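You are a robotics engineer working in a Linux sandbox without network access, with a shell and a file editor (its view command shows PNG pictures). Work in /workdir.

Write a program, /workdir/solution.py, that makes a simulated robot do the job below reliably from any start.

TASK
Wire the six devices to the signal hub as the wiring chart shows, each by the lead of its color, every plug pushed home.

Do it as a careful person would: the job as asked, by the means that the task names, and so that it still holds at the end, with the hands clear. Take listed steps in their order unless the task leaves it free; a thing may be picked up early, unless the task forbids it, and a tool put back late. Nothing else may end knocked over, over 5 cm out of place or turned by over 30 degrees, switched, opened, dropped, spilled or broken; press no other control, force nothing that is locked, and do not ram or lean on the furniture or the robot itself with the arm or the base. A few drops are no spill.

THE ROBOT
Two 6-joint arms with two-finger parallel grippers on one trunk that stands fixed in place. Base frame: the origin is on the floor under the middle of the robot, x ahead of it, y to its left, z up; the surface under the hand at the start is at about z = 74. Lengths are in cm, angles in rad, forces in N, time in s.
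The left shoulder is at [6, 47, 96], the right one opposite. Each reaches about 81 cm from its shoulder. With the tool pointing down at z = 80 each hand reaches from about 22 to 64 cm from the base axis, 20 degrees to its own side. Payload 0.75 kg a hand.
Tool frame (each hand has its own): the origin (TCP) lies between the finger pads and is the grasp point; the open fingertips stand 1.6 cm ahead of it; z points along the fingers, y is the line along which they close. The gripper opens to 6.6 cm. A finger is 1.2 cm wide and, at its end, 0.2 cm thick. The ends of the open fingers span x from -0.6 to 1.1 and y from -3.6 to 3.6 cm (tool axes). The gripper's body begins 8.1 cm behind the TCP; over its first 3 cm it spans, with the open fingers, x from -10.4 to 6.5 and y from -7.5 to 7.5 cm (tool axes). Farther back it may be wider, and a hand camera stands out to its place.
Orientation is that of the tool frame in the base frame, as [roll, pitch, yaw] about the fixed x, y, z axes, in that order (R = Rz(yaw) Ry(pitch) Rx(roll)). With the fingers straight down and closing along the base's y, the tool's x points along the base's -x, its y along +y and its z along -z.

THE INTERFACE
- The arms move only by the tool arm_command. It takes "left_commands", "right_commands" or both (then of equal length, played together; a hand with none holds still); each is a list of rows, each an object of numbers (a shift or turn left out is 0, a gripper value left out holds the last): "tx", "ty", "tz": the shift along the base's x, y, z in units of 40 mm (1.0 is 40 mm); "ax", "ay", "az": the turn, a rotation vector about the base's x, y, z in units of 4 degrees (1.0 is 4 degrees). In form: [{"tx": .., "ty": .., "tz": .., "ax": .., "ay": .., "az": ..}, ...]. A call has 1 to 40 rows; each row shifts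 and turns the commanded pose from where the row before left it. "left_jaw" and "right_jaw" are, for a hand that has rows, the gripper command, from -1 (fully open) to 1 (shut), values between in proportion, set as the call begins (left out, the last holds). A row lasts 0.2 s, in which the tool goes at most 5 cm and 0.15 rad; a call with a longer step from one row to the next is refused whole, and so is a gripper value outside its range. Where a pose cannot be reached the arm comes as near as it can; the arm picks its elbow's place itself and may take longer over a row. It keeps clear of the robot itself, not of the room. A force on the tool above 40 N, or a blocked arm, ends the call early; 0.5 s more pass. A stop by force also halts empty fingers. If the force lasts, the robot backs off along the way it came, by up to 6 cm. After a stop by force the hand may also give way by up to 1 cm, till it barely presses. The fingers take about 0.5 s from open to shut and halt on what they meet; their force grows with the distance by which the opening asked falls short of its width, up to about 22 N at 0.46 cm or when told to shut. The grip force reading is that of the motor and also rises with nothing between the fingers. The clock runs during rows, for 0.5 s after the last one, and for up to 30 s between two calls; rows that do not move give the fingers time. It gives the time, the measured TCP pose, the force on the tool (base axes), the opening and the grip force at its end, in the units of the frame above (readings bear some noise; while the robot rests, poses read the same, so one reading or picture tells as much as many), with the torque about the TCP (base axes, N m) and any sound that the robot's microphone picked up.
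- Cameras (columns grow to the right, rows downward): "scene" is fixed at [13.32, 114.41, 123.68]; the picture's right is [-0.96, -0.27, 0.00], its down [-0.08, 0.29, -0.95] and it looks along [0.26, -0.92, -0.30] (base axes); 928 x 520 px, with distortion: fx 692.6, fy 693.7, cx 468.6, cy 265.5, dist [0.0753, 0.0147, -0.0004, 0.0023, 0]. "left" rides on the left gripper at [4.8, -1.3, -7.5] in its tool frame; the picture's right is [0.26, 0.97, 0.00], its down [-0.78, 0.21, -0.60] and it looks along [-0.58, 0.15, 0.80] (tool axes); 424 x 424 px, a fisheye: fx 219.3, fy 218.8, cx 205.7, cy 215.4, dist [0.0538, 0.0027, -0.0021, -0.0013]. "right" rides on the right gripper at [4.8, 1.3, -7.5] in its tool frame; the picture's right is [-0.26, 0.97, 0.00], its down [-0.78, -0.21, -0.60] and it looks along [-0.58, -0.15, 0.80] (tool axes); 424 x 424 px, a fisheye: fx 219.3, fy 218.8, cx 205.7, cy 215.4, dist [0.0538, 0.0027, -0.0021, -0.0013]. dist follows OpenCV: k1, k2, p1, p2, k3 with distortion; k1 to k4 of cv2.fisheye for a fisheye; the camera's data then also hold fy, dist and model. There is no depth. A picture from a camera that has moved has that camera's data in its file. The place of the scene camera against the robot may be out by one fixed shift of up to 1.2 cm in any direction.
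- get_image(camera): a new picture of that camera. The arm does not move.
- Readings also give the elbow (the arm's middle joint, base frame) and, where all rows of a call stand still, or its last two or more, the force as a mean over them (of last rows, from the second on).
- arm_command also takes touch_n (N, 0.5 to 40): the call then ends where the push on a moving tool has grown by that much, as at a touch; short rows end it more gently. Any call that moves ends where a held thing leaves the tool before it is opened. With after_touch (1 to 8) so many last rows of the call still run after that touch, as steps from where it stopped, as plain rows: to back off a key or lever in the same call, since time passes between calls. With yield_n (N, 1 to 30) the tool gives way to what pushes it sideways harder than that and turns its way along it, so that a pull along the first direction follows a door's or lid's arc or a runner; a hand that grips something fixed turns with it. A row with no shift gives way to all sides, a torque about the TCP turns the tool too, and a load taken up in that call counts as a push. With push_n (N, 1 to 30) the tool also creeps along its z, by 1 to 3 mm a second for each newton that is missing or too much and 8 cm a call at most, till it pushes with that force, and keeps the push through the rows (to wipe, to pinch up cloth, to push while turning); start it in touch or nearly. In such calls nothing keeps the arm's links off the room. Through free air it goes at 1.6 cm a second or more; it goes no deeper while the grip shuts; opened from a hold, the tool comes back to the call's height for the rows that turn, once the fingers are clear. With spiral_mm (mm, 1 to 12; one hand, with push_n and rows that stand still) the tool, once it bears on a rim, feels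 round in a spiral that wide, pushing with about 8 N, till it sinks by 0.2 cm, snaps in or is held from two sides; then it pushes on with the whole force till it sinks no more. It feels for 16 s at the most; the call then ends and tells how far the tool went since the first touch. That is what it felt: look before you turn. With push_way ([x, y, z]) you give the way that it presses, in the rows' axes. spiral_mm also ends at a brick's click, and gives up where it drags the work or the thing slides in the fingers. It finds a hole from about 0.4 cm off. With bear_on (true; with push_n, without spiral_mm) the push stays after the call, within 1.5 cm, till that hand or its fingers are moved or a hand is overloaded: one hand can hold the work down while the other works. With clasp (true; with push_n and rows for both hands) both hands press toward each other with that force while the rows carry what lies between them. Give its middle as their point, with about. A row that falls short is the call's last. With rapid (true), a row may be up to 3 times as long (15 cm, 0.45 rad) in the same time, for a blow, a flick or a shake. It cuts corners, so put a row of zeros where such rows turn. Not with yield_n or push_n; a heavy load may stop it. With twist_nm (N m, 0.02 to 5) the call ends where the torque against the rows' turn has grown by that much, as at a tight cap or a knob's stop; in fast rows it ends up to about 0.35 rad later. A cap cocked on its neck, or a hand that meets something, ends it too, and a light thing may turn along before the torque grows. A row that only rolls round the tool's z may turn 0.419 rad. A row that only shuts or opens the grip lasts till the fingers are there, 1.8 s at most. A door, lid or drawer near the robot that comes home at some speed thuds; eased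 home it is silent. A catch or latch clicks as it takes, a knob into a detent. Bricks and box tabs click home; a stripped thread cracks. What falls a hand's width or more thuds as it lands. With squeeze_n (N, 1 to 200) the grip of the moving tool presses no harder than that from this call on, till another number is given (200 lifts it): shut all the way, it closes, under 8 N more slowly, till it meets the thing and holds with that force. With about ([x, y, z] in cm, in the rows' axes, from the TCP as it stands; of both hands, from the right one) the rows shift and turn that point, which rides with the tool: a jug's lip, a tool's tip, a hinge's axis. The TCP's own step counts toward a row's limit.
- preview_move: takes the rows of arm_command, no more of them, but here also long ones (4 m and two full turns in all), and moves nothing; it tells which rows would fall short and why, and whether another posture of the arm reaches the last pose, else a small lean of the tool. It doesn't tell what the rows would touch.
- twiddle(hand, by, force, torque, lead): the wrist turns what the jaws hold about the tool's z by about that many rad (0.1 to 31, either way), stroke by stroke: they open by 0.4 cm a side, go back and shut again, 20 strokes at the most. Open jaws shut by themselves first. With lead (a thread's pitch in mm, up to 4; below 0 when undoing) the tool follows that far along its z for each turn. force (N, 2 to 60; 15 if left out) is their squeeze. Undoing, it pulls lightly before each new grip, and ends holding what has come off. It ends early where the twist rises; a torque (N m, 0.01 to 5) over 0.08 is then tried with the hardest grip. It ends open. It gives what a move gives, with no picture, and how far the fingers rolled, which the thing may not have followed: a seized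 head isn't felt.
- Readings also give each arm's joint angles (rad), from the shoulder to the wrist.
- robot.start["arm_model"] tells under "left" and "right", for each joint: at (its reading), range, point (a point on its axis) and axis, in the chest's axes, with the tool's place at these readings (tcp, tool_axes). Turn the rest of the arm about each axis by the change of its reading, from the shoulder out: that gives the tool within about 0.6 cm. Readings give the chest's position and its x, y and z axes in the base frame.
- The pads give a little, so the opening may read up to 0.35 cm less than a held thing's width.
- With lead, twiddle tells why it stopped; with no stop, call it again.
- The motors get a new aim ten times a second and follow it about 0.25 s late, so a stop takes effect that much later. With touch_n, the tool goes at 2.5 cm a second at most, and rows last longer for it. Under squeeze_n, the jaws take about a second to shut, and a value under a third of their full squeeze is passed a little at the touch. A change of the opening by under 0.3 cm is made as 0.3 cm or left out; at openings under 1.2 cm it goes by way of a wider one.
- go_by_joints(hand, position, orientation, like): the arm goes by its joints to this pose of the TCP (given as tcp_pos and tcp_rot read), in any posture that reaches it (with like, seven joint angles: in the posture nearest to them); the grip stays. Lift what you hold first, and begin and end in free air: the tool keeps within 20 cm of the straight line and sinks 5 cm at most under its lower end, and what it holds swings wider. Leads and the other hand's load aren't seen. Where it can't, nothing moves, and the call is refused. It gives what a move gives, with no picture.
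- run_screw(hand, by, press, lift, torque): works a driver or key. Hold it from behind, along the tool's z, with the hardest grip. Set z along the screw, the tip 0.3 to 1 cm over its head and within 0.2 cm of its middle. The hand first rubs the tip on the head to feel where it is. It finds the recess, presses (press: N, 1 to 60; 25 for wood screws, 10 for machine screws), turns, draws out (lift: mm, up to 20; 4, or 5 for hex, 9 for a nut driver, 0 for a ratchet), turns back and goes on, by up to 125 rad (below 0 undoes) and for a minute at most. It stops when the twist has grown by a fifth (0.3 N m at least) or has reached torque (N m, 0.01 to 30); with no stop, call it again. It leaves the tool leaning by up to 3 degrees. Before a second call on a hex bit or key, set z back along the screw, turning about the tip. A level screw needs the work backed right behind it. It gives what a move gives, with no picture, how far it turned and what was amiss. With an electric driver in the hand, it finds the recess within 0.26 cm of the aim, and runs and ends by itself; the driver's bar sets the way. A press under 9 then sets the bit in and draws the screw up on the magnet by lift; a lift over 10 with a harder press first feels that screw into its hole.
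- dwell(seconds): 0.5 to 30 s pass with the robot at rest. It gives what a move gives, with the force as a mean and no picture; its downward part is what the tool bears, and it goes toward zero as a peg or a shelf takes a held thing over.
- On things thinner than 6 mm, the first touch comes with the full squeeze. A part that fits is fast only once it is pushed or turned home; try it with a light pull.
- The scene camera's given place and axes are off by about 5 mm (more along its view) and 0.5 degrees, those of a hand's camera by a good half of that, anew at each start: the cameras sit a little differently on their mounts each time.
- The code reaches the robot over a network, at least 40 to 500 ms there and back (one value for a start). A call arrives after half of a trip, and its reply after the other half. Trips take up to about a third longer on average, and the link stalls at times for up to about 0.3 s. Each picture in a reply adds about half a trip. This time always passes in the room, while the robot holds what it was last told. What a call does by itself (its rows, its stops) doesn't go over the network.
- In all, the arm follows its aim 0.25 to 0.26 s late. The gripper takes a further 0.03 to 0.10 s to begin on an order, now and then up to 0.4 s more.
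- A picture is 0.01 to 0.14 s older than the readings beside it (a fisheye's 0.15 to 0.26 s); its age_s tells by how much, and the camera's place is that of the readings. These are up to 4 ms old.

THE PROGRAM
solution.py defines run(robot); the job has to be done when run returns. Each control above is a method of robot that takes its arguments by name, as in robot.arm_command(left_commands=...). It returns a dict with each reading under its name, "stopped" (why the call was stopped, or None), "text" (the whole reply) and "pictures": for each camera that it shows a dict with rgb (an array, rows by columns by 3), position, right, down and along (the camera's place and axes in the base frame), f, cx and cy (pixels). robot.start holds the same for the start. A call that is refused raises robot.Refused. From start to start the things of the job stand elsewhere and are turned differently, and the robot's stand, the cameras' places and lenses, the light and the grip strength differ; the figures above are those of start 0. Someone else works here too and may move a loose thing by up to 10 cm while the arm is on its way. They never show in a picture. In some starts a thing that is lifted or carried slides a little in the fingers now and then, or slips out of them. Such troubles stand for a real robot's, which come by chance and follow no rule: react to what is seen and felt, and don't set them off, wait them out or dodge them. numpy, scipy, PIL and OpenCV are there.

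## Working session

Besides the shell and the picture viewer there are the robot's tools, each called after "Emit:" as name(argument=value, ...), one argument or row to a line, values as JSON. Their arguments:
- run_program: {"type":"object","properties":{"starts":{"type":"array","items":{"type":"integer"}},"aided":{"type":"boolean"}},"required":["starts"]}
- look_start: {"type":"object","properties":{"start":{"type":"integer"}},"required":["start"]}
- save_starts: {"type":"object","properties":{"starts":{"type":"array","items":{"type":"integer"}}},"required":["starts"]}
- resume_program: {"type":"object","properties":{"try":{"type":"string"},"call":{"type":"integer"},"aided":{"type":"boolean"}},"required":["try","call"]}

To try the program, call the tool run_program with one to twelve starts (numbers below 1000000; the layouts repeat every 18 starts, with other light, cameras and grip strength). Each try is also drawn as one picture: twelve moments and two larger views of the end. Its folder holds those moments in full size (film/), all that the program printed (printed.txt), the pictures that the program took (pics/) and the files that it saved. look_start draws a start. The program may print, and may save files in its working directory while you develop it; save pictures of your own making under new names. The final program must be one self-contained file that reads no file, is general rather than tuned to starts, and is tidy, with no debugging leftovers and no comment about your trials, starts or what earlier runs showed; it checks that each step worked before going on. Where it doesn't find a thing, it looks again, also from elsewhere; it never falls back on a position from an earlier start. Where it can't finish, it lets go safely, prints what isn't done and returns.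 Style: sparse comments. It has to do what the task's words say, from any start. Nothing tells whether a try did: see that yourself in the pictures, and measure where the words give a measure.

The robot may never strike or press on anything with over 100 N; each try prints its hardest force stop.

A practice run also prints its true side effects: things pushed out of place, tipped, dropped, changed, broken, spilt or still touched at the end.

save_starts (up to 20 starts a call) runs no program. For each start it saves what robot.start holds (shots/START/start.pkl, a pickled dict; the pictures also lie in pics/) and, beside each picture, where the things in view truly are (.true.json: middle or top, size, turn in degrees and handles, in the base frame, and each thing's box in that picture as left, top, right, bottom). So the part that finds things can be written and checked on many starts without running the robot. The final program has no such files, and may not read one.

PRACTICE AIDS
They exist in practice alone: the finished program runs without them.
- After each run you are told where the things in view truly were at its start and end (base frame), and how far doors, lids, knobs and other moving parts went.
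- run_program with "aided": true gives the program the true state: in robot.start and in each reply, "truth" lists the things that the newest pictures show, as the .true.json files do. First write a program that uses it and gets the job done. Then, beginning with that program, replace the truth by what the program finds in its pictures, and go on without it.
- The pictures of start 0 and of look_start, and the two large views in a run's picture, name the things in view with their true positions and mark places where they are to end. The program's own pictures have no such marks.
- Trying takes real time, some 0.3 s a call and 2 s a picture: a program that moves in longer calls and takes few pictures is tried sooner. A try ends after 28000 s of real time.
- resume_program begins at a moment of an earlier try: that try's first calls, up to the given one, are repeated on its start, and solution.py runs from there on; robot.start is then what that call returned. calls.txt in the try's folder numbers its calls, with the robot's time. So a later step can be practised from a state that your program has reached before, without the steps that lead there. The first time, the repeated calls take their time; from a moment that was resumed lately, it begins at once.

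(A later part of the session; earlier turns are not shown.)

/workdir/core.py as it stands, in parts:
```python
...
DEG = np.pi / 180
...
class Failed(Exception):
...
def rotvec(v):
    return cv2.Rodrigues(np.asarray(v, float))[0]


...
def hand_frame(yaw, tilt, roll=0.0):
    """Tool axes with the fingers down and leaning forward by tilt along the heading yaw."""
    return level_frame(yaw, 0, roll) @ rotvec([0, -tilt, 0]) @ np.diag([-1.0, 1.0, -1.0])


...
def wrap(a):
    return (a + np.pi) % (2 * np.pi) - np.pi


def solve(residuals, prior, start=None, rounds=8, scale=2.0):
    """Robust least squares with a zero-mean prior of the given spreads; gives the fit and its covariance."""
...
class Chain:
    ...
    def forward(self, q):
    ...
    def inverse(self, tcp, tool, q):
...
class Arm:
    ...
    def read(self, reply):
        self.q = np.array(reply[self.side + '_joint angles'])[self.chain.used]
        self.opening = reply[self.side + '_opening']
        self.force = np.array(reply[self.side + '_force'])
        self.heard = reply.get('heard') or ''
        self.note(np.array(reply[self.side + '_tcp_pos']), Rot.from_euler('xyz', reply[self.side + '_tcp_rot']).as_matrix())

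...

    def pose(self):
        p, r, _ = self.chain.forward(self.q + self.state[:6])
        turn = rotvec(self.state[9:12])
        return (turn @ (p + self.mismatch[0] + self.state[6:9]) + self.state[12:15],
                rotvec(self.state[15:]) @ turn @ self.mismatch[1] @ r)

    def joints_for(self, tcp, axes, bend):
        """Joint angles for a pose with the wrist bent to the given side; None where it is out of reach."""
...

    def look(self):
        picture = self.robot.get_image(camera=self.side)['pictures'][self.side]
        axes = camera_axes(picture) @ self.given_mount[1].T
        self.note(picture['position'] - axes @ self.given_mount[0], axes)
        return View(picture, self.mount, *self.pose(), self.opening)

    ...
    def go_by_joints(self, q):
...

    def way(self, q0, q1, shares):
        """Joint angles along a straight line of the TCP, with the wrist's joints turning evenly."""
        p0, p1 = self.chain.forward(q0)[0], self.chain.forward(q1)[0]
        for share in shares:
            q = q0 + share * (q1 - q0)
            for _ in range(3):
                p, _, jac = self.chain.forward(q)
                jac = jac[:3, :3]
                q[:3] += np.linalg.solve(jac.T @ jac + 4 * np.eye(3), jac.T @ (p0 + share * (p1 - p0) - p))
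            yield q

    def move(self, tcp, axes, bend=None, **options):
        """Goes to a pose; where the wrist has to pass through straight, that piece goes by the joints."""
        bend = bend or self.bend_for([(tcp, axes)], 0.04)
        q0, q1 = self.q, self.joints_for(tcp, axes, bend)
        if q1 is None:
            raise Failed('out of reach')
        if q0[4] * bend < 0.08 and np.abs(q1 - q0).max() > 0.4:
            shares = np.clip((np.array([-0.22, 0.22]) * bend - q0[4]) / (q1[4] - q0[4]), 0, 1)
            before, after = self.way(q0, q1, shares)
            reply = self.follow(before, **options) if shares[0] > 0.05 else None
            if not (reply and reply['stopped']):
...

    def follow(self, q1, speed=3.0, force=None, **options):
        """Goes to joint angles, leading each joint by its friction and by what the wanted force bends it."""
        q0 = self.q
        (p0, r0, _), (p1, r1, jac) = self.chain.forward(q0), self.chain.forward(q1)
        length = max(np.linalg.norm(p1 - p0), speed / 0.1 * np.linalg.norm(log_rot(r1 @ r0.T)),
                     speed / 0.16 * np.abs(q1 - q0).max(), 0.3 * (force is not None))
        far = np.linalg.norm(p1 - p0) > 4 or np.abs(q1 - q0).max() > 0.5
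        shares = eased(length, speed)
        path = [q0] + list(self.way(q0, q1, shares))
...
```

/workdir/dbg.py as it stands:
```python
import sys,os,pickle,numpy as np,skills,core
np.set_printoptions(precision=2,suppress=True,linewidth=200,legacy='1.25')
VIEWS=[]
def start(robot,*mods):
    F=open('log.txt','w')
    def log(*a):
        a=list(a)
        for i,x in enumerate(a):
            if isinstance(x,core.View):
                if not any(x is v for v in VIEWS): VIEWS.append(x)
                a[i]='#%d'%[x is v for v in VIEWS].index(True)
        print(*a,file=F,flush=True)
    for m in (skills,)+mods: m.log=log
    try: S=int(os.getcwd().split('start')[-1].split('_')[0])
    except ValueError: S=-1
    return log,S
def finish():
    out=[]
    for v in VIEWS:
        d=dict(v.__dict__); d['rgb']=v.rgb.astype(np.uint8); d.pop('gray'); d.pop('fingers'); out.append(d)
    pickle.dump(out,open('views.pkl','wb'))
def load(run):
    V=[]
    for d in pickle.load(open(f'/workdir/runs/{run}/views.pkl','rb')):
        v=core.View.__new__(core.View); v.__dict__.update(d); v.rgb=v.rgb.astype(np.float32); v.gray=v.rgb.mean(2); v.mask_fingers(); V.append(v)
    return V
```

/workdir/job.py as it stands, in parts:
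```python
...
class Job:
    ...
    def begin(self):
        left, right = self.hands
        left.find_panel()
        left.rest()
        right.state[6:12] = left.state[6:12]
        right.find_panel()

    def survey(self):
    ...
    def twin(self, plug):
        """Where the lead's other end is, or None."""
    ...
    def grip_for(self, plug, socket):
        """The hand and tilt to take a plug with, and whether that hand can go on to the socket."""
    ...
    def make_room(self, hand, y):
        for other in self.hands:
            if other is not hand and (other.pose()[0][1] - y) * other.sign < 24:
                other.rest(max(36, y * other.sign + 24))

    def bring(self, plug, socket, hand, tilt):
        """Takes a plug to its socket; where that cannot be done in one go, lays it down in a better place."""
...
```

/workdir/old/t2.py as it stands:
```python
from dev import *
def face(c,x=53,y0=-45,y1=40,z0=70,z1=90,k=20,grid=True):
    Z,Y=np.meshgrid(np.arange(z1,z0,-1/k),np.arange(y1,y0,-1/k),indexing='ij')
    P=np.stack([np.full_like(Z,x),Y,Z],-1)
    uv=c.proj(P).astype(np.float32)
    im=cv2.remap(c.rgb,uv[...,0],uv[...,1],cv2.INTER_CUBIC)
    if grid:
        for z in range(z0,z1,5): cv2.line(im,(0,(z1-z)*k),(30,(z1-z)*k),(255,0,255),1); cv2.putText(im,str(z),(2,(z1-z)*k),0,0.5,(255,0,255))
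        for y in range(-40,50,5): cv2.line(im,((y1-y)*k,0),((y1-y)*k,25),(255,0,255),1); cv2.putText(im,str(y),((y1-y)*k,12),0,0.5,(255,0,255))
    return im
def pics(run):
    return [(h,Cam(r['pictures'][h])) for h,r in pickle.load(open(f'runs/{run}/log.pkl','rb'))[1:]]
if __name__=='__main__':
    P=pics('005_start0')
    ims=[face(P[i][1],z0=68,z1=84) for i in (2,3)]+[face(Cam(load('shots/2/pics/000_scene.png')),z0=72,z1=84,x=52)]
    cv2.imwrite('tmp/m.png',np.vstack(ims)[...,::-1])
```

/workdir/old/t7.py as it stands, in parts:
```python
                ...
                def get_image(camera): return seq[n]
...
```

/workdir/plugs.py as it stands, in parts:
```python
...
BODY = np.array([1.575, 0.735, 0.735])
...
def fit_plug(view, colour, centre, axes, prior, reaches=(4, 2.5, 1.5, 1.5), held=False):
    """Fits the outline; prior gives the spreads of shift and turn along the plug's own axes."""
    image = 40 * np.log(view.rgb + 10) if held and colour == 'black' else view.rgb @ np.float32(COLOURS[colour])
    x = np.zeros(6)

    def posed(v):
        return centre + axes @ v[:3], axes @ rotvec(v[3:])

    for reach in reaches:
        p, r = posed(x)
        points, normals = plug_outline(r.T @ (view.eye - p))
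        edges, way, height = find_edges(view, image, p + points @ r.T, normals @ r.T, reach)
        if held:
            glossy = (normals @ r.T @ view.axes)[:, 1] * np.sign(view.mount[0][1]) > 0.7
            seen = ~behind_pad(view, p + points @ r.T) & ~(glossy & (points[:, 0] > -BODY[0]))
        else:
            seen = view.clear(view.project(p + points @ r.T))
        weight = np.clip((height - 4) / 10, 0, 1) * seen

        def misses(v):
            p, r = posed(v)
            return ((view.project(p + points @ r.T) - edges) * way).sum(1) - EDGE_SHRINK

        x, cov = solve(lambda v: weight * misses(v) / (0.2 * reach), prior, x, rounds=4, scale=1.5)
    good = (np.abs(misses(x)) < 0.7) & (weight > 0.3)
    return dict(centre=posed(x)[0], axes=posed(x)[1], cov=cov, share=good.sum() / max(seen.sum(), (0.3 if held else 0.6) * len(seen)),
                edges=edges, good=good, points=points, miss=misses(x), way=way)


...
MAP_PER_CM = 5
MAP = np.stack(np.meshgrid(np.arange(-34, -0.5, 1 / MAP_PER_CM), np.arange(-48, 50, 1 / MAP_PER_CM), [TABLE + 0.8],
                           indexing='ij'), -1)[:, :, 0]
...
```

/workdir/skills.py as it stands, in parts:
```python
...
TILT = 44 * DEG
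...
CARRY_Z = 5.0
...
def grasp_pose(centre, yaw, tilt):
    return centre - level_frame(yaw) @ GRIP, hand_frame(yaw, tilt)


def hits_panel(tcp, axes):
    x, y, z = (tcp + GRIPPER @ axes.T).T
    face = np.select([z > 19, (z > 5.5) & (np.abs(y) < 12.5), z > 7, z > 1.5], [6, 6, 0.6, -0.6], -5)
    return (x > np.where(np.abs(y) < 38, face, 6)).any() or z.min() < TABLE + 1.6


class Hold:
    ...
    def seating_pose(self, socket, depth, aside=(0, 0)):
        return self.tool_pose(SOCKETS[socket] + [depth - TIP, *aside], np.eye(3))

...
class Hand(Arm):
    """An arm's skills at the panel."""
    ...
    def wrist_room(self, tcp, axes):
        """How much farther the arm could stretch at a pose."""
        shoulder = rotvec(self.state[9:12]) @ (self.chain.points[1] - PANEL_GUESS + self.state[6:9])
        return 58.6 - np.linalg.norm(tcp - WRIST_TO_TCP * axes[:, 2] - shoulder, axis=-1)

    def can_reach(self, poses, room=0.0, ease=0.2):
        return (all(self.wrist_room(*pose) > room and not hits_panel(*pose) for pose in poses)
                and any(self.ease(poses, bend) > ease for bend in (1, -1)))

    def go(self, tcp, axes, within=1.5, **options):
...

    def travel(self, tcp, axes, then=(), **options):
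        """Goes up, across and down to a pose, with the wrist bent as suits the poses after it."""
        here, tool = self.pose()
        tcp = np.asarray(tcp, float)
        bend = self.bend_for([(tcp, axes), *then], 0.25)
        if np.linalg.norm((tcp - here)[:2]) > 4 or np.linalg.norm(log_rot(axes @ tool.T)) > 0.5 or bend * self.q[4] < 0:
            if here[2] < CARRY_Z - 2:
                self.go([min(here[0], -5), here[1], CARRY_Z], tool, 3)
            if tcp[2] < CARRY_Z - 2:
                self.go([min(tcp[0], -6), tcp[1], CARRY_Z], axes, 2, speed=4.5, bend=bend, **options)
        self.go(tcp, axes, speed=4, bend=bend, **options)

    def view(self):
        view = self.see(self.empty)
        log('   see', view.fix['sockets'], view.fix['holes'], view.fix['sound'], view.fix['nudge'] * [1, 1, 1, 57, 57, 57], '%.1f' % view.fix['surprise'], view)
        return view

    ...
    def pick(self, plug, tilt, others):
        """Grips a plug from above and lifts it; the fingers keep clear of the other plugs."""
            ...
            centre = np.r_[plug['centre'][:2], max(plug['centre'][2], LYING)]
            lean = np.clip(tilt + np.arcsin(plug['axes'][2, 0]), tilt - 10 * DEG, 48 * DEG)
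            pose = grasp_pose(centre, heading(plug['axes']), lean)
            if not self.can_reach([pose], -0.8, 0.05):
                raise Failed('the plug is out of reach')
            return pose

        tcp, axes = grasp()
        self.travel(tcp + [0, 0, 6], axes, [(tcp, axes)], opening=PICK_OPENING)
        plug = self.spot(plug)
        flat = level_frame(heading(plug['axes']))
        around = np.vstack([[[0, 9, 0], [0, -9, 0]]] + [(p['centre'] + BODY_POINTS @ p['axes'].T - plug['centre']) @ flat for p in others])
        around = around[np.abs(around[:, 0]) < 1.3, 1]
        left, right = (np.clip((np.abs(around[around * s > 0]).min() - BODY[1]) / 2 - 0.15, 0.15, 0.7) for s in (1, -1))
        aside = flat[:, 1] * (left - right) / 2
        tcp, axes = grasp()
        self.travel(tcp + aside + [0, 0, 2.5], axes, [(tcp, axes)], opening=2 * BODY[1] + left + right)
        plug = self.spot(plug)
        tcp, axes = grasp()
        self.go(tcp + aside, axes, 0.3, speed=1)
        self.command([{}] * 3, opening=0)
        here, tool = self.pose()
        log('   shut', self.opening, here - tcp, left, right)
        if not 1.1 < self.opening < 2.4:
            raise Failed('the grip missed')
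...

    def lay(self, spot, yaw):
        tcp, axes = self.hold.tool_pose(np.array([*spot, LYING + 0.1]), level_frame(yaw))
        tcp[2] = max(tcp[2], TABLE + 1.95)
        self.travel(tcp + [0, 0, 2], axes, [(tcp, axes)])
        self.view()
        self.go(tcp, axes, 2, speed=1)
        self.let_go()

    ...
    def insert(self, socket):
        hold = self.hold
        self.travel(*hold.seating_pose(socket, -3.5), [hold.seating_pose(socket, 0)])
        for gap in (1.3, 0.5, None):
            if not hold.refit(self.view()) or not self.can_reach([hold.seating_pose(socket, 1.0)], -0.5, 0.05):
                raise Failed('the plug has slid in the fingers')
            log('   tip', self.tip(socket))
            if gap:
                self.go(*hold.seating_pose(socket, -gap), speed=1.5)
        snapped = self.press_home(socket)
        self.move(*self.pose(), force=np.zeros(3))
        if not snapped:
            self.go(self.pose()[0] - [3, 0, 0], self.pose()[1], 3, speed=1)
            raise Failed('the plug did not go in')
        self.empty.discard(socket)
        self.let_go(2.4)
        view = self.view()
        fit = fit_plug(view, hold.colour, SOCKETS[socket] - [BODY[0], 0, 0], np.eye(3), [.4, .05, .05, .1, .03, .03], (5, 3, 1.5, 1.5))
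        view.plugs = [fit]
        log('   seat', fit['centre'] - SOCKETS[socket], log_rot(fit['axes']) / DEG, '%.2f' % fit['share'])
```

View /workdir/tmp/m.png

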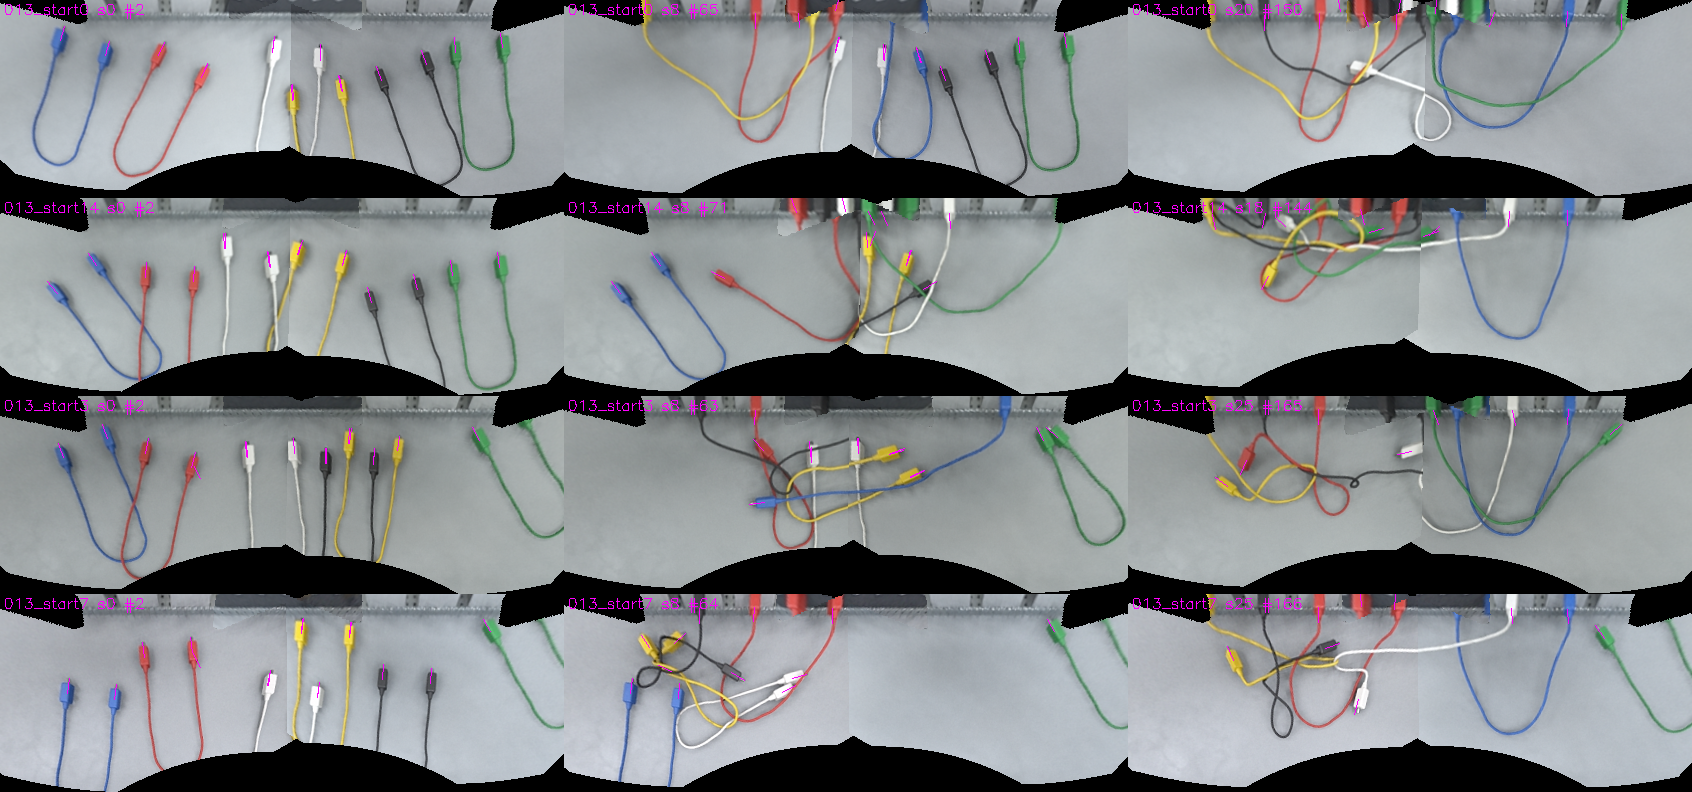

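```bash
cd /workdir; cat t2.py; cat > k2.py <<'E'
import pickle,numpy as np
from skills import *
np.set_printoptions(precision=2,suppress=True,linewidth=220)
class R: pass
r=R(); r.start=pickle.load(open('shots/0/start.pkl','rb'))
h=Hand(r,'left',set()); h.state[7]=4
print(h.chain.range, h.chain.points)
def row(x,z,tilt,yaw=0,roll=0):
    out=[]
    for y in range(-14,54,6):
        pose=np.array([x,y,z],float),hand_frame(yaw*DEG,tilt*DEG,roll*DEG)
        q=h.joints_for(*pose,1) if h.wrist_room(*pose)>0 else None
        out.append('     --      ' if q is None else '%4.1f/%4.1f/%4.1f'%tuple(q[3:])+('!' if (q<h.chain.range[:,0]).any() or (q>h.chain.range[:,1]).any() else ' '))
    print('x%3d z%3d t%3d y%3d'%(x,z,tilt,yaw),' '.join(o.ljust(15) for o in out))
print(' '*19,' '.join(str(y).center(15) for y in range(-14,54,6)))
for t in (44,30,15,0): row(-10,-3,t)
row(-17,-3,44)
for t in (44,34,28): row(-2,0,t)
for z in (15,25,35):
    for t,yaw in ((44,0),(70,0),(70,-30),(90,-30)): row(-12,z,t,yaw)
for s in range(12):
    print(s,[t for t in range(10,60,2) if not hits_panel(*grasp_pose(SOCKETS[s]-[BODY[0],0,0],0,t*DEG))][::20])
E
python3 k2.py
```

```text
import dbg,pickle,time,job,skills
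from job import *
job.log=skills.log=print
class R: pass
r=R(); r.start=pickle.load(open('shots/0/start.pkl','rb'))
J=Job(r); V=dbg.load('012_start0')
for h,v in zip(J.hands,V[2:4]):
    h.rest=lambda *a:None; h.view=lambda v=v:v
t=time.time(); J.survey(); c=J.choose(); print(time.time()-t,c[0]['colour'],c[1:])
for p in J.plugs:
    g=J.grip_for(p,J.socket_for(p)); h=g[0]; print(p['colour'],h.side,round(g[1]/DEG),g[2])
    if not g[2]:
        t,R_=grasp_pose(p['centre'],0,TILT); h.hold=Hold('x',R_.T@(p['centre']-t),R_.T); J.lay_spot(h,p,J.socket_for(p))
print([[h.side for h in J.hands if J.can_insert(h,s)] for s in range(12)])
for run,idx,col in (('012_start3',(6,9),'black'),('012_start14',(6,7,9),'black'),('012_start0',(6,),'red')):
    V=dbg.load(run)
    for i in idx: T=hand_frame(0,TILT).T; Hold(col,T@GRIP,T).refit(V[i])
[[-3.05  3.05]
 [-1.82  1.22]
 [ 0.03  3.11]
 [-3.05  3.05]
 [-1.83  2.2 ]
 [-3.05  3.05]] [[  6.02  46.99  91.22]
 [  6.02  46.99  96.02]
 [ 12.6   35.5  123.59]
 [ 22.49  18.21 125.41]
 [ 27.44   9.57 126.33]
 [ 27.31   9.77 115.86]]
                          -14              -8              -2              4               10              16              22              28              34              40              46              52      
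x-10 z -3 t 44 y  0      --              --         -0.9/ 1.0/ 1.6  -1.0/ 0.8/ 1.8  -1.2/ 0.7/ 2.0  -1.4/ 0.6/ 2.2  -1.7/ 0.6/ 2.4  -1.9/ 0.6/ 2.7  -2.3/ 0.6/ 2.9  -2.6/ 0.6/ 3.0  -2.9/ 0.7/ 3.1!  3.1/ 0.7/-3.1!
x-10 z -3 t 30 y  0      --              --              --         -0.6/ 0.9/ 1.4  -0.7/ 0.7/ 1.5  -0.9/ 0.6/ 1.6  -1.0/ 0.4/ 1.8  -1.3/ 0.3/ 1.9  -1.7/ 0.3/ 2.2  -2.2/ 0.2/ 2.5  -2.7/ 0.2/ 2.9   3.0/ 0.2/-3.1!
x-10 z -3 t 15 y  0      --              --              --         -0.3/ 1.0/ 1.1  -0.3/ 0.8/ 1.1  -0.3/ 0.7/ 1.1  -0.3/ 0.6/ 1.0  -0.4/ 0.5/ 0.9  -0.4/ 0.4/ 0.8  -0.3/ 0.3/ 0.6  -0.2/ 0.2/ 0.3   0.1/ 0.2/-0.1 
x-10 z -3 t  0 y  0      --              --              --              --          0.0/ 1.1/ 0.8   0.0/ 1.0/ 0.8   0.0/ 0.8/ 0.7   0.0/ 0.8/ 0.6   0.0/ 0.7/ 0.4   0.0/ 0.6/ 0.3   0.0/ 0.6/ 0.1   0.0/ 0.6/-0.0 
x-17 z -3 t 44 y  0      --              --         -0.9/ 1.0/ 1.8  -1.0/ 0.9/ 2.0  -1.2/ 0.8/ 2.2  -1.4/ 0.7/ 2.4  -1.6/ 0.7/ 2.6  -1.9/ 0.7/ 2.8  -2.2/ 0.7/ 3.0  -2.5/ 0.8/-3.1! -2.9/ 0.9/-3.1!  3.1/ 0.9/ 3.1!
x -2 z  0 t 44 y  0      --              --              --         -0.9/ 0.9/ 1.5  -1.0/ 0.7/ 1.7  -1.2/ 0.6/ 1.8  -1.4/ 0.5/ 2.0  -1.7/ 0.4/ 2.2  -2.1/ 0.4/ 2.5  -2.4/ 0.4/ 2.7  -2.8/ 0.4/ 3.0   3.1/ 0.4/-3.1!
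x -2 z  0 t 34 y  0      --              --              --         -0.6/ 0.9/ 1.3  -0.7/ 0.8/ 1.3  -0.8/ 0.6/ 1.4  -0.9/ 0.5/ 1.5  -1.1/ 0.4/ 1.6  -1.3/ 0.3/ 1.7  -1.6/ 0.2/ 1.9  -2.1/ 0.1/ 2.3   2.8/ 0.1/-2.9 
x -2 z  0 t 28 y  0      --              --              --         -0.5/ 1.0/ 1.1  -0.5/ 0.8/ 1.2  -0.6/ 0.7/ 1.2  -0.6/ 0.5/ 1.2  -0.7/ 0.4/ 1.2  -0.7/ 0.3/ 1.1  -0.7/ 0.2/ 1.0  -0.5/ 0.1/ 0.6   0.2/ 0.1/-0.2 
x-12 z 15 t 44 y  0      --              --         -0.8/ 1.2/ 1.4  -0.8/ 1.1/ 1.5  -0.9/ 1.0/ 1.6  -0.9/ 0.8/ 1.6  -1.0/ 0.7/ 1.6  -1.0/ 0.6/ 1.6  -1.1/ 0.5/ 1.6  -1.1/ 0.4/ 1.4  -0.8/ 0.2/ 1.0   0.3/ 0.1/-0.3 
x-12 z 15 t 70 y  0      --              --         -1.3/ 1.2/ 1.8  -1.4/ 1.1/ 2.0  -1.5/ 1.1/ 2.2  -1.6/ 1.0/ 2.3  -1.7/ 1.0/ 2.4  -1.9/ 1.0/ 2.5  -2.0/ 0.9/ 2.6  -2.3/ 0.8/ 2.7  -2.7/ 0.7/ 2.9   3.0/ 0.7/-3.1!
x-12 z 15 t 70 y-30 -1.3/ 0.7/ 1.5  -1.6/ 0.7/ 1.8  -1.8/ 0.6/ 2.1  -2.0/ 0.6/ 2.3  -2.2/ 0.6/ 2.5  -2.4/ 0.7/ 2.7  -2.7/ 0.7/ 2.9  -2.9/ 0.7/ 3.0   3.0/ 0.7/-3.0   2.5/ 0.8/-2.8   2.1/ 0.9/-2.7   1.8/ 1.0/-2.6 
x-12 z 15 t 90 y-30 -1.9/ 0.8/ 2.1  -2.1/ 0.9/ 2.4  -2.3/ 1.0/ 2.6  -2.4/ 1.0/ 2.7  -2.5/ 1.1/ 2.8  -2.6/ 1.2/ 2.9  -2.8/ 1.3/ 3.0  -3.0/ 1.4/ 3.1!  3.0/ 1.4/-3.1!  2.7/ 1.5/-3.1!  2.3/ 1.5/-3.1   2.0/ 1.5/-3.0 
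x-12 z 25 t 44 y  0      --              --              --         -0.7/ 1.3/ 1.3  -0.7/ 1.2/ 1.3  -0.8/ 1.0/ 1.3  -0.8/ 1.0/ 1.3  -0.8/ 0.9/ 1.2  -0.7/ 0.8/ 1.1  -0.6/ 0.7/ 0.8  -0.3/ 0.6/ 0.4   0.1/ 0.6/-0.1 
x-12 z 25 t 70 y  0      --              --         -1.2/ 1.3/ 1.6  -1.3/ 1.2/ 1.7  -1.4/ 1.1/ 1.9  -1.4/ 1.1/ 1.9  -1.5/ 1.0/ 2.0  -1.6/ 0.9/ 2.0  -1.6/ 0.8/ 2.0  -1.8/ 0.6/ 2.0  -2.0/ 0.3/ 2.1   2.7/ 0.2/-2.7 
x-12 z 25 t 70 y-30      --         -1.3/ 0.7/ 1.4  -1.4/ 0.6/ 1.7  -1.6/ 0.6/ 1.8  -1.8/ 0.5/ 2.0  -1.9/ 0.4/ 2.1  -2.2/ 0.4/ 2.3  -2.6/ 0.2/ 2.7   2.6/ 0.2/-2.7   1.9/ 0.4/-2.1   1.7/ 0.7/-2.0   1.5/ 1.0/-2.0 
x-12 z 25 t 90 y-30 -1.7/ 0.8/ 1.8  -2.0/ 0.8/ 2.1  -2.1/ 0.8/ 2.3  -2.3/ 0.9/ 2.5  -2.4/ 0.9/ 2.6  -2.5/ 0.9/ 2.7  -2.7/ 0.9/ 2.9  -3.0/ 0.9/ 3.0   3.0/ 0.9/-3.0   2.6/ 1.0/-2.8   2.2/ 1.1/-2.6   1.9/ 1.3/-2.5 
x-12 z 35 t 44 y  0      --              --              --              --         -0.7/ 1.4/ 1.1  -0.7/ 1.3/ 1.1  -0.7/ 1.2/ 1.1  -0.6/ 1.1/ 1.0  -0.5/ 1.1/ 0.8  -0.4/ 1.0/ 0.6  -0.2/ 0.9/ 0.3   0.0/ 0.9/-0.1 
x-12 z 35 t 70 y  0      --              --              --         -1.2/ 1.3/ 1.4  -1.2/ 1.2/ 1.5  -1.3/ 1.1/ 1.6  -1.3/ 1.0/ 1.6  -1.3/ 1.0/ 1.6  -1.3/ 0.8/ 1.5  -1.2/ 0.6/ 1.3  -0.9/ 0.4/ 0.9   0.2/ 0.3/-0.2 
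x-12 z 35 t 70 y-30      --         -0.9/ 0.8/ 1.0  -1.1/ 0.7/ 1.2  -1.2/ 0.6/ 1.3  -1.2/ 0.5/ 1.3  -1.2/ 0.4/ 1.3  -1.1/ 0.3/ 1.2  -0.6/ 0.2/ 0.7   0.5/ 0.2/-0.5   1.0/ 0.5/-1.1   1.2/ 0.8/-1.4   1.3/ 1.0/-1.6 
x-12 z 35 t 90 y-30      --         -1.7/ 0.7/ 1.8  -1.9/ 0.7/ 2.0  -2.0/ 0.7/ 2.1  -2.2/ 0.7/ 2.3  -2.3/ 0.6/ 2.4  -2.5/ 0.5/ 2.6  -2.8/ 0.5/ 2.9   2.8/ 0.4/-2.8   2.2/ 0.6/-2.3   1.9/ 0.9/-2.1   1.8/ 1.1/-2.0 
0 [40]
1 [40]
2 [40]
3 [14, 54]
4 [14, 54]
5 [14, 54]
6 [14, 54]
7 [14, 54]
8 [14, 54]
9 [40]
10 [40]
11 [40]
```

```bash
cd /workdir; python3 - <<'E'
import json,glob,numpy as np
for s in range(18):
    t=json.load(open(glob.glob(f'shots/{s}/pics/*scene*.true.json')[0]))
    if s==0: print(json.dumps(t)[:2500])
E
```

```text
{"time_s": 0.0, "things": [{"name": "yellow lead", "centre": [27.2, -10.6, 74.4], "corners": [[37.6, -13.4, 74.7], [36.0, -5.0, 74.7], [20.7, -8.2, 74.4], [20.8, -14.7, 74.2]], "top_z": 74.7, "box": [529, 292, 622, 314]}, {"name": "yellow plug", "centre": [38.4, -4.9, 74.7], "size": [1.5, 1.5, 5.2], "yaw": -86.0, "tilt": 90, "foot_top_z": [74.0, 75.5], "box": [503, 303, 529, 313]}, {"name": "yellow plug", "centre": [39.9, -13.1, 74.7], "size": [1.5, 1.5, 5.2], "yaw": -81.0, "tilt": 90, "foot_top_z": [74.0, 75.5], "box": [504, 288, 530, 297]}, {"name": "black lead", "centre": [31.7, -27.6, 74.3], "corners": [[42.2, -27.9, 74.7], [39.4, -20.4, 74.7], [24.2, -27.2, 74.2], [26.7, -32.8, 74.2]], "top_z": 74.7, "box": [522, 268, 606, 283]}, {"name": "black plug", "centre": [41.6, -19.6, 74.7], "size": [1.5, 1.5, 5.2], "yaw": -70.0, "tilt": 90, "foot_top_z": [74.0, 75.5], "box": [503, 277, 529, 286]}, {"name": "black plug", "centre": [44.4, -27.1, 74.7], "size": [1.5, 1.5, 5.2], "yaw": -70.0, "tilt": 90, "foot_top_z": [74.0, 75.5], "box":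 [499, 265, 522, 274]}, {"name": "red lead", "centre": [33.2, 19.4, 74.3], "corners": [[43.6, 18.6, 74.7], [27.9, 24.9, 74.2], [26.2, 19.7, 74.2], [40.0, 11.5, 74.7]], "top_z": 74.7, "box": [453, 340, 563, 392]}, {"name": "red plug", "centre": [45.7, 17.6, 74.7], "size": [1.5, 1.5, 5.2], "yaw": -117.0, "tilt": 90, "foot_top_z": [74.0, 75.5], "box": [431, 344, 456, 360]}, {"name": "red plug", "centre": [42.1, 10.4, 74.7], "size": [1.5, 1.5, 5.2], "yaw": -117.0, "tilt": 90, "foot_top_z": [74.0, 75.5], "box": [465, 330, 488, 344]}, {"name": "white lead", "centre": [33.8, -3.9, 74.3], "corners": [[44.0, -1.2, 74.7], [27.4, 0.1, 74.2], [26.8, -6.0, 74.2], [42.6, -9.3, 74.7]], "top_z": 74.7, "box": [483, 297, 582, 328]}, {"name": "white plug", "centre": [46.4, -1.5, 74.7], "size": [1.5, 1.5, 5.2], "yaw": -97.0, "tilt": 90, "foot_top_z": [74.0, 75.5], "box": [458, 304, 484, 316]}, {"name": "white plug", "centre": [45.0, -9.4, 74.7], "size": [1.5, 1.5, 5.2], "yaw": -92.0, "tilt": 90, "foot_top_z": [74.0, 75.5], "box": [476, 291, 501, 301]}, {"name": "blue lead", "centre": [35.6, 33.9, 74.3], "corners": [[46.0, 34.8, 74.7], [29.7, 38.2, 74.2], [27.9, 33.2, 74.2], [43.6, 27.2, 74.7]], "top_z": 74.7, "box": [404, 379, 535, 438]}, {"name": "blue plug", "centre": [48.3, 34.1, 74.7], "size": [1.5, 1.5, 5.2], "yaw": -108.0, "tilt": 90, "foot_top_z": [74.0, 75.5], "box": [376, 389, 405, 407]}, {"name": "blue plug", "centre": [45.8, 26.4, 74.7], 
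```

```bash
cd /workdir; mkdir -p old/v13; cp core.py plugs.py skills.py job.py old/v13/; python3 - <<'E'
import re
s=open('core.py').read()
a=s.index("    def pose(self):"); b=s.index("    def look(self):")
s=s[:a]+'''    def pose(self, q=None):
        p, r, _ = self.chain.forward((self.q if q is None else q) + self.state[:6])
        turn = rotvec(self.state[9:12])
        return (turn @ (p + self.mismatch[0] + self.state[6:9]) + self.state[12:15],
                rotvec(self.state[15:]) @ turn @ self.mismatch[1] @ r)

    def joints_for(self, tcp, axes):
        """Joint angles for a pose, always with the wrist bent to the same side; None where it is out of reach."""
        turn = rotvec(self.state[9:12])
        p = turn.T @ (tcp - self.state[12:15]) - self.state[6:9] - self.mismatch[0]
        r = self.mismatch[1].T @ turn.T @ rotvec(-self.state[15:]) @ axes
        q, miss = self.chain.inverse(p, r, self.q + self.state[:6])
        if q[4] < self.state[4]:
            q[3:] = q[3:] * [1, -1, 1] + [np.pi, 0, np.pi]
        q = np.r_[q[:3], wrap(q[3:])] - self.state[:6]
        return q if miss < 0.3 else None

    def ease(self, poses):
        """How far these neighbouring poses keep from the joints' limits and from a straight wrist."""
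        joints = [self.joints_for(*pose) for pose in poses]
        if any(q is None for q in joints):
            return -1
        joints = np.array(joints)
        room = np.minimum(joints - self.chain.range[:, 0], self.chain.range[:, 1] - joints)
        return min(room[:, 3::2].min(), 4 * room.min(), joints[:, 4].min(), 1.5 - np.ptp(joints[:, 3::2], axis=0).max())

'''+s[b:]
a=s.index("    def way(self, q0, q1, shares):"); b=s.index("    def follow(self")
s=s[:a]+'''    def way(self, q0, q1, shares):
        """Joint angles along a straight line of the TCP; the wrist turns evenly and stays bent while it swings."""
        p0, p1 = self.chain.forward(q0)[0], self.chain.forward(q1)[0]
        for share in shares:
            q = q0 + share * (q1 - q0)
            q[4] += max(min(0.45, 0.4 * abs(q1[3] - q0[3])) - q[4], 0) * np.sin(np.pi * share) ** 0.5
            for _ in range(3):
                p, _, jac = self.chain.forward(q)
                jac = jac[:3, :3]
                q[:3] += np.linalg.solve(jac.T @ jac + 4 * np.eye(3), jac.T @ (p0 + share * (p1 - p0) - p))
            yield q

    def move(self, tcp, axes, **options):
        q = self.joints_for(tcp, axes)
        if q is None:
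            raise Failed('out of reach')
        if self.q[4] < 0.03 and np.abs(q - self.q).max() > 1:
            self.go_by_joints(np.r_[self.q[:3], q[3], 0.4, self.q[5] + self.q[3] - q[3]])
        return self.follow(q, **options)

'''+s[b:]
s=s.replace("np.sin(np.pi * share) ** 0.5","abs(np.sin(np.pi * share)) ** 0.5")
open('core.py','w').write(s)

s=open('skills.py').read()
s=s.replace('''        return (all(self.wrist_room(*pose) > room and not hits_panel(*pose) for pose in poses)
                and any(self.ease(poses, bend) > ease for bend in (1, -1)))''','''        return all(self.wrist_room(*pose) > room and not hits_panel(*pose) for pose in poses) and self.ease(poses) > ease''')
a=s.index("    def travel(self"); b=s.index("    def view(self):")
s=s[:a]+'''    def way_is_clear(self, poses):
        joints = [self.q] + [self.joints_for(*pose) for pose in poses]
        return all(q is not None for q in joints) and not any(
            hits_panel(*self.pose(q)) for q0, q1 in zip(joints, joints[1:]) for q in self.way(q0, q1, np.linspace(0.1, 0.9, 9)))

    def travel(self, tcp, axes, **options):
        """Goes up, across and down to a pose, as far back from the devices as the wrist's swing needs."""
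        here, tool = self.pose()
        tcp, q = np.asarray(tcp, float), self.joints_for(tcp, axes)
        if q is not None and (np.linalg.norm((tcp - here)[:2]) > 4 or np.abs(q - self.q).max() > 0.6):
            for back, height in ((-6, CARRY_Z), (-11, CARRY_Z + 2), (-17, CARRY_Z + 5)):
                route = [(np.array([min(p[0], back), p[1], max(p[2], height)]), r) for p, r in ((here, tool), (tcp, axes))]
                if self.way_is_clear(route):
                    break
            if np.linalg.norm(route[0][0] - here) > 2:
                self.go(*route[0], 3)
            if np.linalg.norm(route[1][0] - tcp) > 2.5:
                self.go(*route[1], 2, speed=4.5, **options)
        self.go(tcp, axes, speed=4, **options)

'''+s[b:]
s=s.replace("self.travel(tcp + [0, 0, 6], axes, [(tcp, axes)], opening","self.travel(tcp + [0, 0, 6], axes, opening")
s=s.replace("self.travel(tcp + aside + [0, 0, 2.5], axes, [(tcp, axes)], opening","self.travel(tcp + aside + [0, 0, 2.5], axes, opening")
s=s.replace("self.travel(tcp + [0, 0, 2], axes, [(tcp, axes)])","self.travel(tcp + [0, 0, 2], axes)")
s=s.replace("self.travel(*hold.seating_pose(socket, -3.5), [hold.seating_pose(socket, 0)])","self.travel(*hold.seating_pose(socket, -3.5))")
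s=s.replace('''    def lay(self, spot, yaw):''','''    def aloft(self, y, height):
        """The pose nearest to y in which this hand can hold a lead clear of the table."""
        for shift, yaw in itertools.product(range(0, 40, 2), (0, 15, 30, 45, 60)):
            pose = np.array([-11, y + shift * self.sign, height]), hand_frame(-yaw * DEG * self.sign, 62 * DEG)
            if self.can_reach([pose], 0.5, 0.3):
                return pose
        raise Failed('out of reach')

    def lay(self, spot, yaw):''')
open('skills.py','w').write(s)
s=open('plugs.py').read()
s=s.replace("if held and colour == 'black'","if held and colour in ('black', 'white')")
s=s.replace("np.arange(-48, 50, 1 / MAP_PER_CM)","np.arange(-56, 56, 1 / MAP_PER_CM)")
open('plugs.py','w').write(s)
E
cat > e1.py <<'E'
from job import *
import job
def snap(robot): robot.get_image(camera='scene')
def work(robot,log):
    J=Job(robot); J.begin(); L,R=J.hands
    def get(c,left):
        J.survey(); P=sorted([p for p in J.plugs if p['colour']==c],key=lambda p:p['centre'][1]); return P[-1 if left else 0]
    def swing(hand,plug,tilt,land,H=33):
        J.make_room(hand,plug['centre'][1]); J.make_room(hand,land)
        log('====',hand.side,plug['colour'],plug['centre'],0,tilt)
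        log('clean',hand.pick(plug,tilt*DEG,[p for p in J.plugs if p is not plug]))
        y=J.twin(plug)[1]
        hand.go(*hand.aloft(y,20),3,speed=4); snap(robot)
        hand.go(*hand.aloft(y,H),3,speed=4); snap(robot)
        hand.go(*hand.aloft(land,H),3,speed=4); snap(robot)
        p,r=hand.aloft(land,H)
        hand.go(p-[0,0,12],r,3,speed=3); snap(robot)
    swing(L,get('blue',1),15,42); L.lay([-12,50],0); snap(robot)
    swing(R,get('white',0),44,-42); R.lay([-12,-50],0); snap(robot)
    p=get('red',0); J.bring(p,4,L,TILT)
    p=get('red',1); J.bring(p,2,L,TILT)
    p=get('yellow',1); g=J.grip_for(p,0)
    swing(g[0],p,g[1]/DEG,21 if g[0] is L else -2)
    if g[0] is L: L.insert(0)
    else: R.lay([-12,8],0)
    snap(robot)
    swing(R,get('black',1),44,-9); R.lay([-12,0],0); snap(robot)
    swing(L,get('blue',0),15,0); L.lay([-15,-8],0); snap(robot)
    J.survey()
E
cat > solution.py <<'E'
import sys,traceback; sys.path.insert(0,'/workdir')
import job,dbg,e1
def run(robot):
    log,S=dbg.start(robot,job)
    try: e1.work(robot,log)
    except Exception: log(traceback.format_exc())
    dbg.finish(); robot.get_image(camera='scene')
E
python3 -c "import e1"
```

```text
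(no output)
```

Emit:
run_program(
  starts=[0,14],
)

```text
start 0: the program ran to its end; ended at 18 s after 9 calls; force stops 0; side effects: none; picture: runs/014_start0/film.png
truly, at the start (base frame, cm): yellow lead middle [27.2, -10.6, 74.4]; yellow plug middle [38.4, -4.9, 74.7], turned -86.0 degrees; yellow plug middle [39.9, -13.1, 74.7], turned -81.0 degrees; black lead middle [31.7, -27.6, 74.3]; black plug middle [41.6, -19.6, 74.7], turned -70.0 degrees; black plug middle [44.4, -27.1, 74.7], turned -70.0 degrees; red lead middle [33.2, 19.4, 74.3]; red plug middle [45.7, 17.6, 74.7], turned -117.0 degrees; red plug middle [42.1, 10.4, 74.7], turned -117.0 degrees; white lead middle [33.8, -3.9, 74.3]; white plug middle [46.4, -1.5, 74.7], turned -97.0 degrees; white plug middle [45.0, -9.4, 74.7], turned -92.0 degrees; blue lead middle [35.6, 33.9, 74.3]; blue plug middle [48.3, 34.1, 74.7], turned -108.0 degrees; blue plug middle [45.8, 26.4, 74.7], turned -108.0 degrees; green lead middle [34.6, -37.2, 74.3]
truly, at the end (base frame, cm): yellow lead middle [27.2, -10.6, 74.4]; yellow plug middle [38.4, -4.9, 74.7], turned -86.0 degrees; yellow plug middle [39.9, -13.1, 74.7], turned -81.0 degrees; black lead middle [31.7, -27.6, 74.3]; black plug middle [41.6, -19.6, 74.7], turned -70.0 degrees; black plug middle [44.4, -27.1, 74.7], turned -70.0 degrees; red lead middle [33.2, 19.4, 74.3]; red plug middle [45.7, 17.6, 74.7], turned -117.0 degrees; red plug middle [42.1, 10.4, 74.7], turned -117.0 degrees; white lead middle [33.8, -3.9, 74.3]; white plug middle [46.4, -1.5, 74.7], turned -97.0 degrees; white plug middle [45.0, -9.4, 74.7], turned -92.0 degrees; blue lead middle [35.6, 33.9, 74.3]; blue plug middle [48.3,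 34.1, 74.7], turned -108.0 degrees; blue plug middle [45.8, 26.4, 74.7], turned -108.0 degrees; green lead middle [34.6, -37.2, 74.3]

start 14: the program ran to its end; ended at 273 s after 180 calls; force stops 0; side effects: none; picture: runs/014_start14/film.png
truly, at the start (base frame, cm): yellow lead middle [33.1, -6.1, 74.4]; yellow plug middle [45.6, -5.7, 74.7], turned -107.0 degrees; yellow plug middle [43.8, -13.2, 74.7], turned -106.0 degrees; black lead middle [27.2, -25.0, 74.3]; black plug middle [37.7, -17.9, 74.7], turned -74.0 degrees; black plug middle [39.9, -25.6, 74.7], turned -74.0 degrees; red lead middle [29.4, 16.6, 74.5]; red plug middle [41.8, 19.7, 74.8], turned -94.0 degrees; red plug middle [41.1, 11.8, 74.7], turned -95.0 degrees; white lead middle [33.1, 2.5, 74.4]; white plug middle [46.5, 6.3, 74.7], turned -86.0 degrees; white plug middle [43.6, -1.1, 74.8], turned -83.0 degrees; blue lead middle [31.8, 23.9, 74.3]; blue plug middle [39.2, 34.3, 74.7], turned -54.0 degrees; blue plug middle [43.9, 27.8, 74.7], turned -54.0 degrees; green lead middle [31.0, -37.5, 74.3]
truly, at the end (base frame, cm): yellow lead middle [30.5, -3.5, 74.4]; yellow plug middle [40.2, 4.0, 74.8], turned -88.0 degrees; yellow plug middle [44.1, -11.1, 74.7], turned -111.0 degrees; black lead middle [29.5, -12.5, 74.4]; black plug middle [40.0, -4.0, 74.7], turned -84.0 degrees; black plug middle [41.2, -23.9, 74.7], turned -125.0 degrees; red lead middle [38.7, 6.1, 76.2]; red plug middle [50.4, 12.5, 78.5], turned -89.0 degrees; red plug middle [50.4, 1.0, 78.5], turned -89.0 degrees; white lead middle [28.1, -45.5, 74.4]; white plug middle [36.1, -30.5, 74.7], turned -32.0 degrees; white plug middle [40.2, -53.9, 74.8], turned -93.0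 degrees; blue lead middle [31.4, 36.7, 74.3]; blue plug middle [40.5, 45.9, 74.7], turned -78.0 degrees; blue plug middle [45.1, 28.8, 74.7], turned -108.0 degrees; green lead middle [31.0, -37.5, 74.3]
```

```bash
cd /workdir; tail -12 runs/014_start0/log.txt; grep -v '   see' runs/014_start14/log.txt | cut -c1-150 | head -60; ls runs/014_start14/pics | grep scene.png | wc -l; ls runs/014_start14/pics | grep scene.png | tr '\n' ' '
```

```text
    swing(L,get('blue',1),15,42); L.lay([-12,50],0); snap(robot)
    ~~~~~^^^^^^^^^^^^^^^^^^^^^^^
  File "/workdir/e1.py", line 11, in swing
    log('clean',hand.pick(plug,tilt*DEG,[p for p in J.plugs if p is not plug]))
                ~~~~~~~~~^^^^^^^^^^^^^^^^^^^^^^^^^^^^^^^^^^^^^^^^^^^^^^^^^^^^^
  File "/workdir/skills.py", line 164, in pick
    tcp, axes = grasp()
                ~~~~~^^
  File "/workdir/skills.py", line 161, in grasp
    raise Failed('the plug is out of reach')
core.Failed: the plug is out of reach

   go left [-13.  10.  11.] miss 0.64 [-1.03  0.82  1.78] [ 1. -2.  3.]  
panel [ 0.16  0.02  0.07 -0.23 -0.47 -1.23] [-1.03  3.56  0.01  0.    0.   -0.02] #0
   go left [-17.  20.  17.] miss 0.53 [-0.21  1.11  1.04] [-0. -1. -5.]  
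   go right [-13. -10.  11.] miss 0.47 [-1.09  0.72  1.78] [-0.  2.  4.]  
panel [ 0.1   0.02 -0.06 -0.45 -1.65  0.97] [-1.02  4.04 -0.07  0.   -0.   -0.01] #1
   go right [-17. -20.  17.] miss 0.38 [-0.18  1.06  0.81] [ 2.  4. -2.]  
SURVEY blu(-13,38,38|1.0) blu(-8,32,36|0.9) red(-10,24,-3|1.0) red(-11,16,-5|1.0) whi(-5,11,3|1.0) whi(-8,3,6|1.0) yel(-6,-2,-16|1.0) yel(-8,-9,-14|1.
==== left blue [-12.91  38.42  -3.85] 0 15
   go left [-13.34  38.08   3.56] miss 0.50 [-0.4   0.7   1.54] [ 2. -0.  2.]  
   spot [-12.71  38.53  -3.84] [-0.19  1.33  0.  ] 37 [0.94, 0.98]
   go left [-13.15  38.2    0.06] miss 0.14 [-0.39  0.59  1.5 ] [-7.  2.  2.]  
   spot [-12.7   38.57  -3.88] [ 1.22  0.95 -0.01] 37 [1.0, 1.0]
   go left [-13.14  38.24  -2.44] miss 0.25 [-0.47  0.51  1.6 ] [ 1. -0.  3.]  
   shut 1.4 [-0.24 -0.13 -0.01] 0.7 0.7
   go left [-13.38  38.11   5.  ] miss 0.33 [-0.33  0.73  1.44] [-1. -2. -6.]  
   hold 1.00 3 [ 1.36  0.04 -0.9 ] [  0.18 -28.85  -0.55]
clean True
   go left [-11.    31.84  20.  ] miss 0.33 [-1.58  0.7   2.08] [ 5. -5. -1.]  
   go left [-11.    31.84  33.  ] miss 0.32 [-1.07  0.85  1.41] [-0. -1. -5.]  
   go left [-11.  42.  33.] miss 0.29 [-0.81  0.6   1.01] [ 5. -5.  2.]  
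   go left [-11.  42.  21.] miss 0.38 [-1.77  0.43  2.06] [ 1. -2.  3.]  
   go left [-12.75  49.96   5.  ] miss 0.37 [-0.02  0.49  0.12] [-6. -1.  0.]  
   go left [-12.75  49.96  -0.2 ] miss 0.55 [-0.05  0.29  0.14] [1. 1. 2.]  
   go left [-12.75  49.96  -2.2 ] miss 0.40 [-0.06  0.22  0.14] [-5.  0.  3.]  
   go left [-13.5   49.68   1.94] miss 0.18 [-0.02  0.35  0.11] [ 5. -1. -5.]  
   go left [-13.62  49.65   5.  ] miss 0.23 [-0.02  0.47  0.11] [-2.  0. -6.]  
   go left [-17.  20.  17.] miss 0.76 [-0.23  1.12  1.02] [-4.  7. -1.]  
SURVEY blu(-12,50,14|1.0) blu(-7,33,-17|1.0) red(-10,24,-6|1.0) red(-11,16,-5|1.0) whi(-6,10,2|1.0) whi(-9,3,7|1.0) yel(-6,-2,-15|1.0) yel(-8,-9,-14|1
   go left [-17.  36.  17.] miss 0.39 [-0.14  1.01  0.66] [ 6. -5.  0.]  
==== right white [-8.53  2.98 -3.65] 0 44
   go right [-9.08  2.91  3.65] miss 0.94 [-0.95  0.76  1.57] [ -5. -10.   3.]  
   spot [-8.6   2.91 -3.59] [ 1.13  0.84 -0.01] 8 [1.0, 0.94]
   go right [-9.14  2.84  0.21] miss 0.29 [-1.03  0.72  1.67] [2. 2. 3.]  
   spot [-8.68  2.91 -3.57] [ 0.21  1.1  -0.  ] 7 [0.81, 0.81]
   go right [-9.23  2.84 -2.27] miss 0.26 [-1.06  0.71  1.72] [-3. -6.  5.]  
   shut 1.38 [-0.1  -0.09 -0.02] 0.7 0.7
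   go right [-9.32  2.75  5.  ] miss 0.21 [-0.93  0.79  1.53] [ 2.  3. -5.]  
   hold 1.00 3 [ 0.66  0.   -1.24] [ 0.04 -0.69  0.43]
clean True
   go right [-11.    10.37  20.  ] miss 0.78 [-1.1   1.25  1.48] [ -5. -17.  -1.]  
   go right [-11.    10.37  33.  ] miss 0.92 [-0.89  1.16  1.06] [ 0.  1. -5.]  
   go right [-11. -42.  33.] miss 3.25 [ 0.06  0.45 -0.  ] [6. 2. 3.]  
   go right [-11. -42.  33.] miss 0.37 [-0.14  0.39  0.14] [ 0. -2.  4.]  
   go right [-11. -42.  21.] miss 0.48 [-2.77  0.16  2.78] [-4. -0. -4.]  
   go right [-12.64 -50.     5.  ] miss 0.36 [ 2.48  0.38 -2.75] [ 1. -1.  2.]  
   go right [-12.64 -50.    -0.4 ] miss 0.37 [ 2.73  0.59 -3.03] [-3. -0.  5.]  
   go right [-12.64 -50.    -2.4 ] miss 0.23 [ 2.73  0.66 -3.06] [1. 2. 3.]  
   go right [-13.74 -49.99   1.72] miss 0.61 [ 2.62  0.54 -2.94] [ 5. -0. -7.]  
   go left [-17.  20.  17.] miss 0.28 [-0.22  1.13  1.03] [-5.  7. -1.]  
   go right [-14.07 -49.62   5.  ] miss 0.45 [ 2.41  0.4  -2.71] [ 0. -0. -6.]  
   go right [-17. -20.  17.] miss 0.66 [-0.2   1.05  0.8 ] [-4. -5. -1.]  
SURVEY blu(-12,50,13|1.0) blu(-7,33,-17|1.0) red(-10,24,-6|1.0) red(-11,16,-5|1.0) yel(-7,-5,28|1.0) yel(-8,-10,26|1.0) bla(-14,-14,19|0.9) bla(-12,-2
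==== left red [-10.99  15.8   -3.76] 4 44
   go left [-11.53  15.85   3.56] miss 0.72 [-1.28  0.62  2.01] [-0. -1.  4.]  
   spot [-11.06  15.81  -3.68] [-0.26  1.84  0.  ] -5 [1.0, 0.96]
   go left [-11.61  15.86   0.12] miss 0.16 [-1.34  0.6   2.11] [-3.  6.  3.]  
   spot [-10.98  15.81  -3.77] [ 0.28  0.12 -0.  ] -5 [0.98, 0.98]
   go left [-11.53  15.86  -2.44] miss 0.14 [-1.48  0.6   2.26] [-2.  6.  5.]  
   shut 1.4 [-0.03 -0.13 -0.01] 0.7 0.7
   go left [-11.55  15.74   5.  ] miss 0.58 [-1.23  0.65  1.97] [ 2. -5. -5.]  
22
000_scene.png 022_scene.png 024_scene.png 026_scene.png 028_scene.png 036_scene.png 054_scene.png 056_scene.png 060_scene.png 062_scene.png 071_scene.png 153_scene.png 155_scene.png 157_scene.png 159_scene.png 166_scene.png 184_scene.png 186_scene.png 188_scene.png 190_scene.png 197_scene.png 203_scene.png 
```

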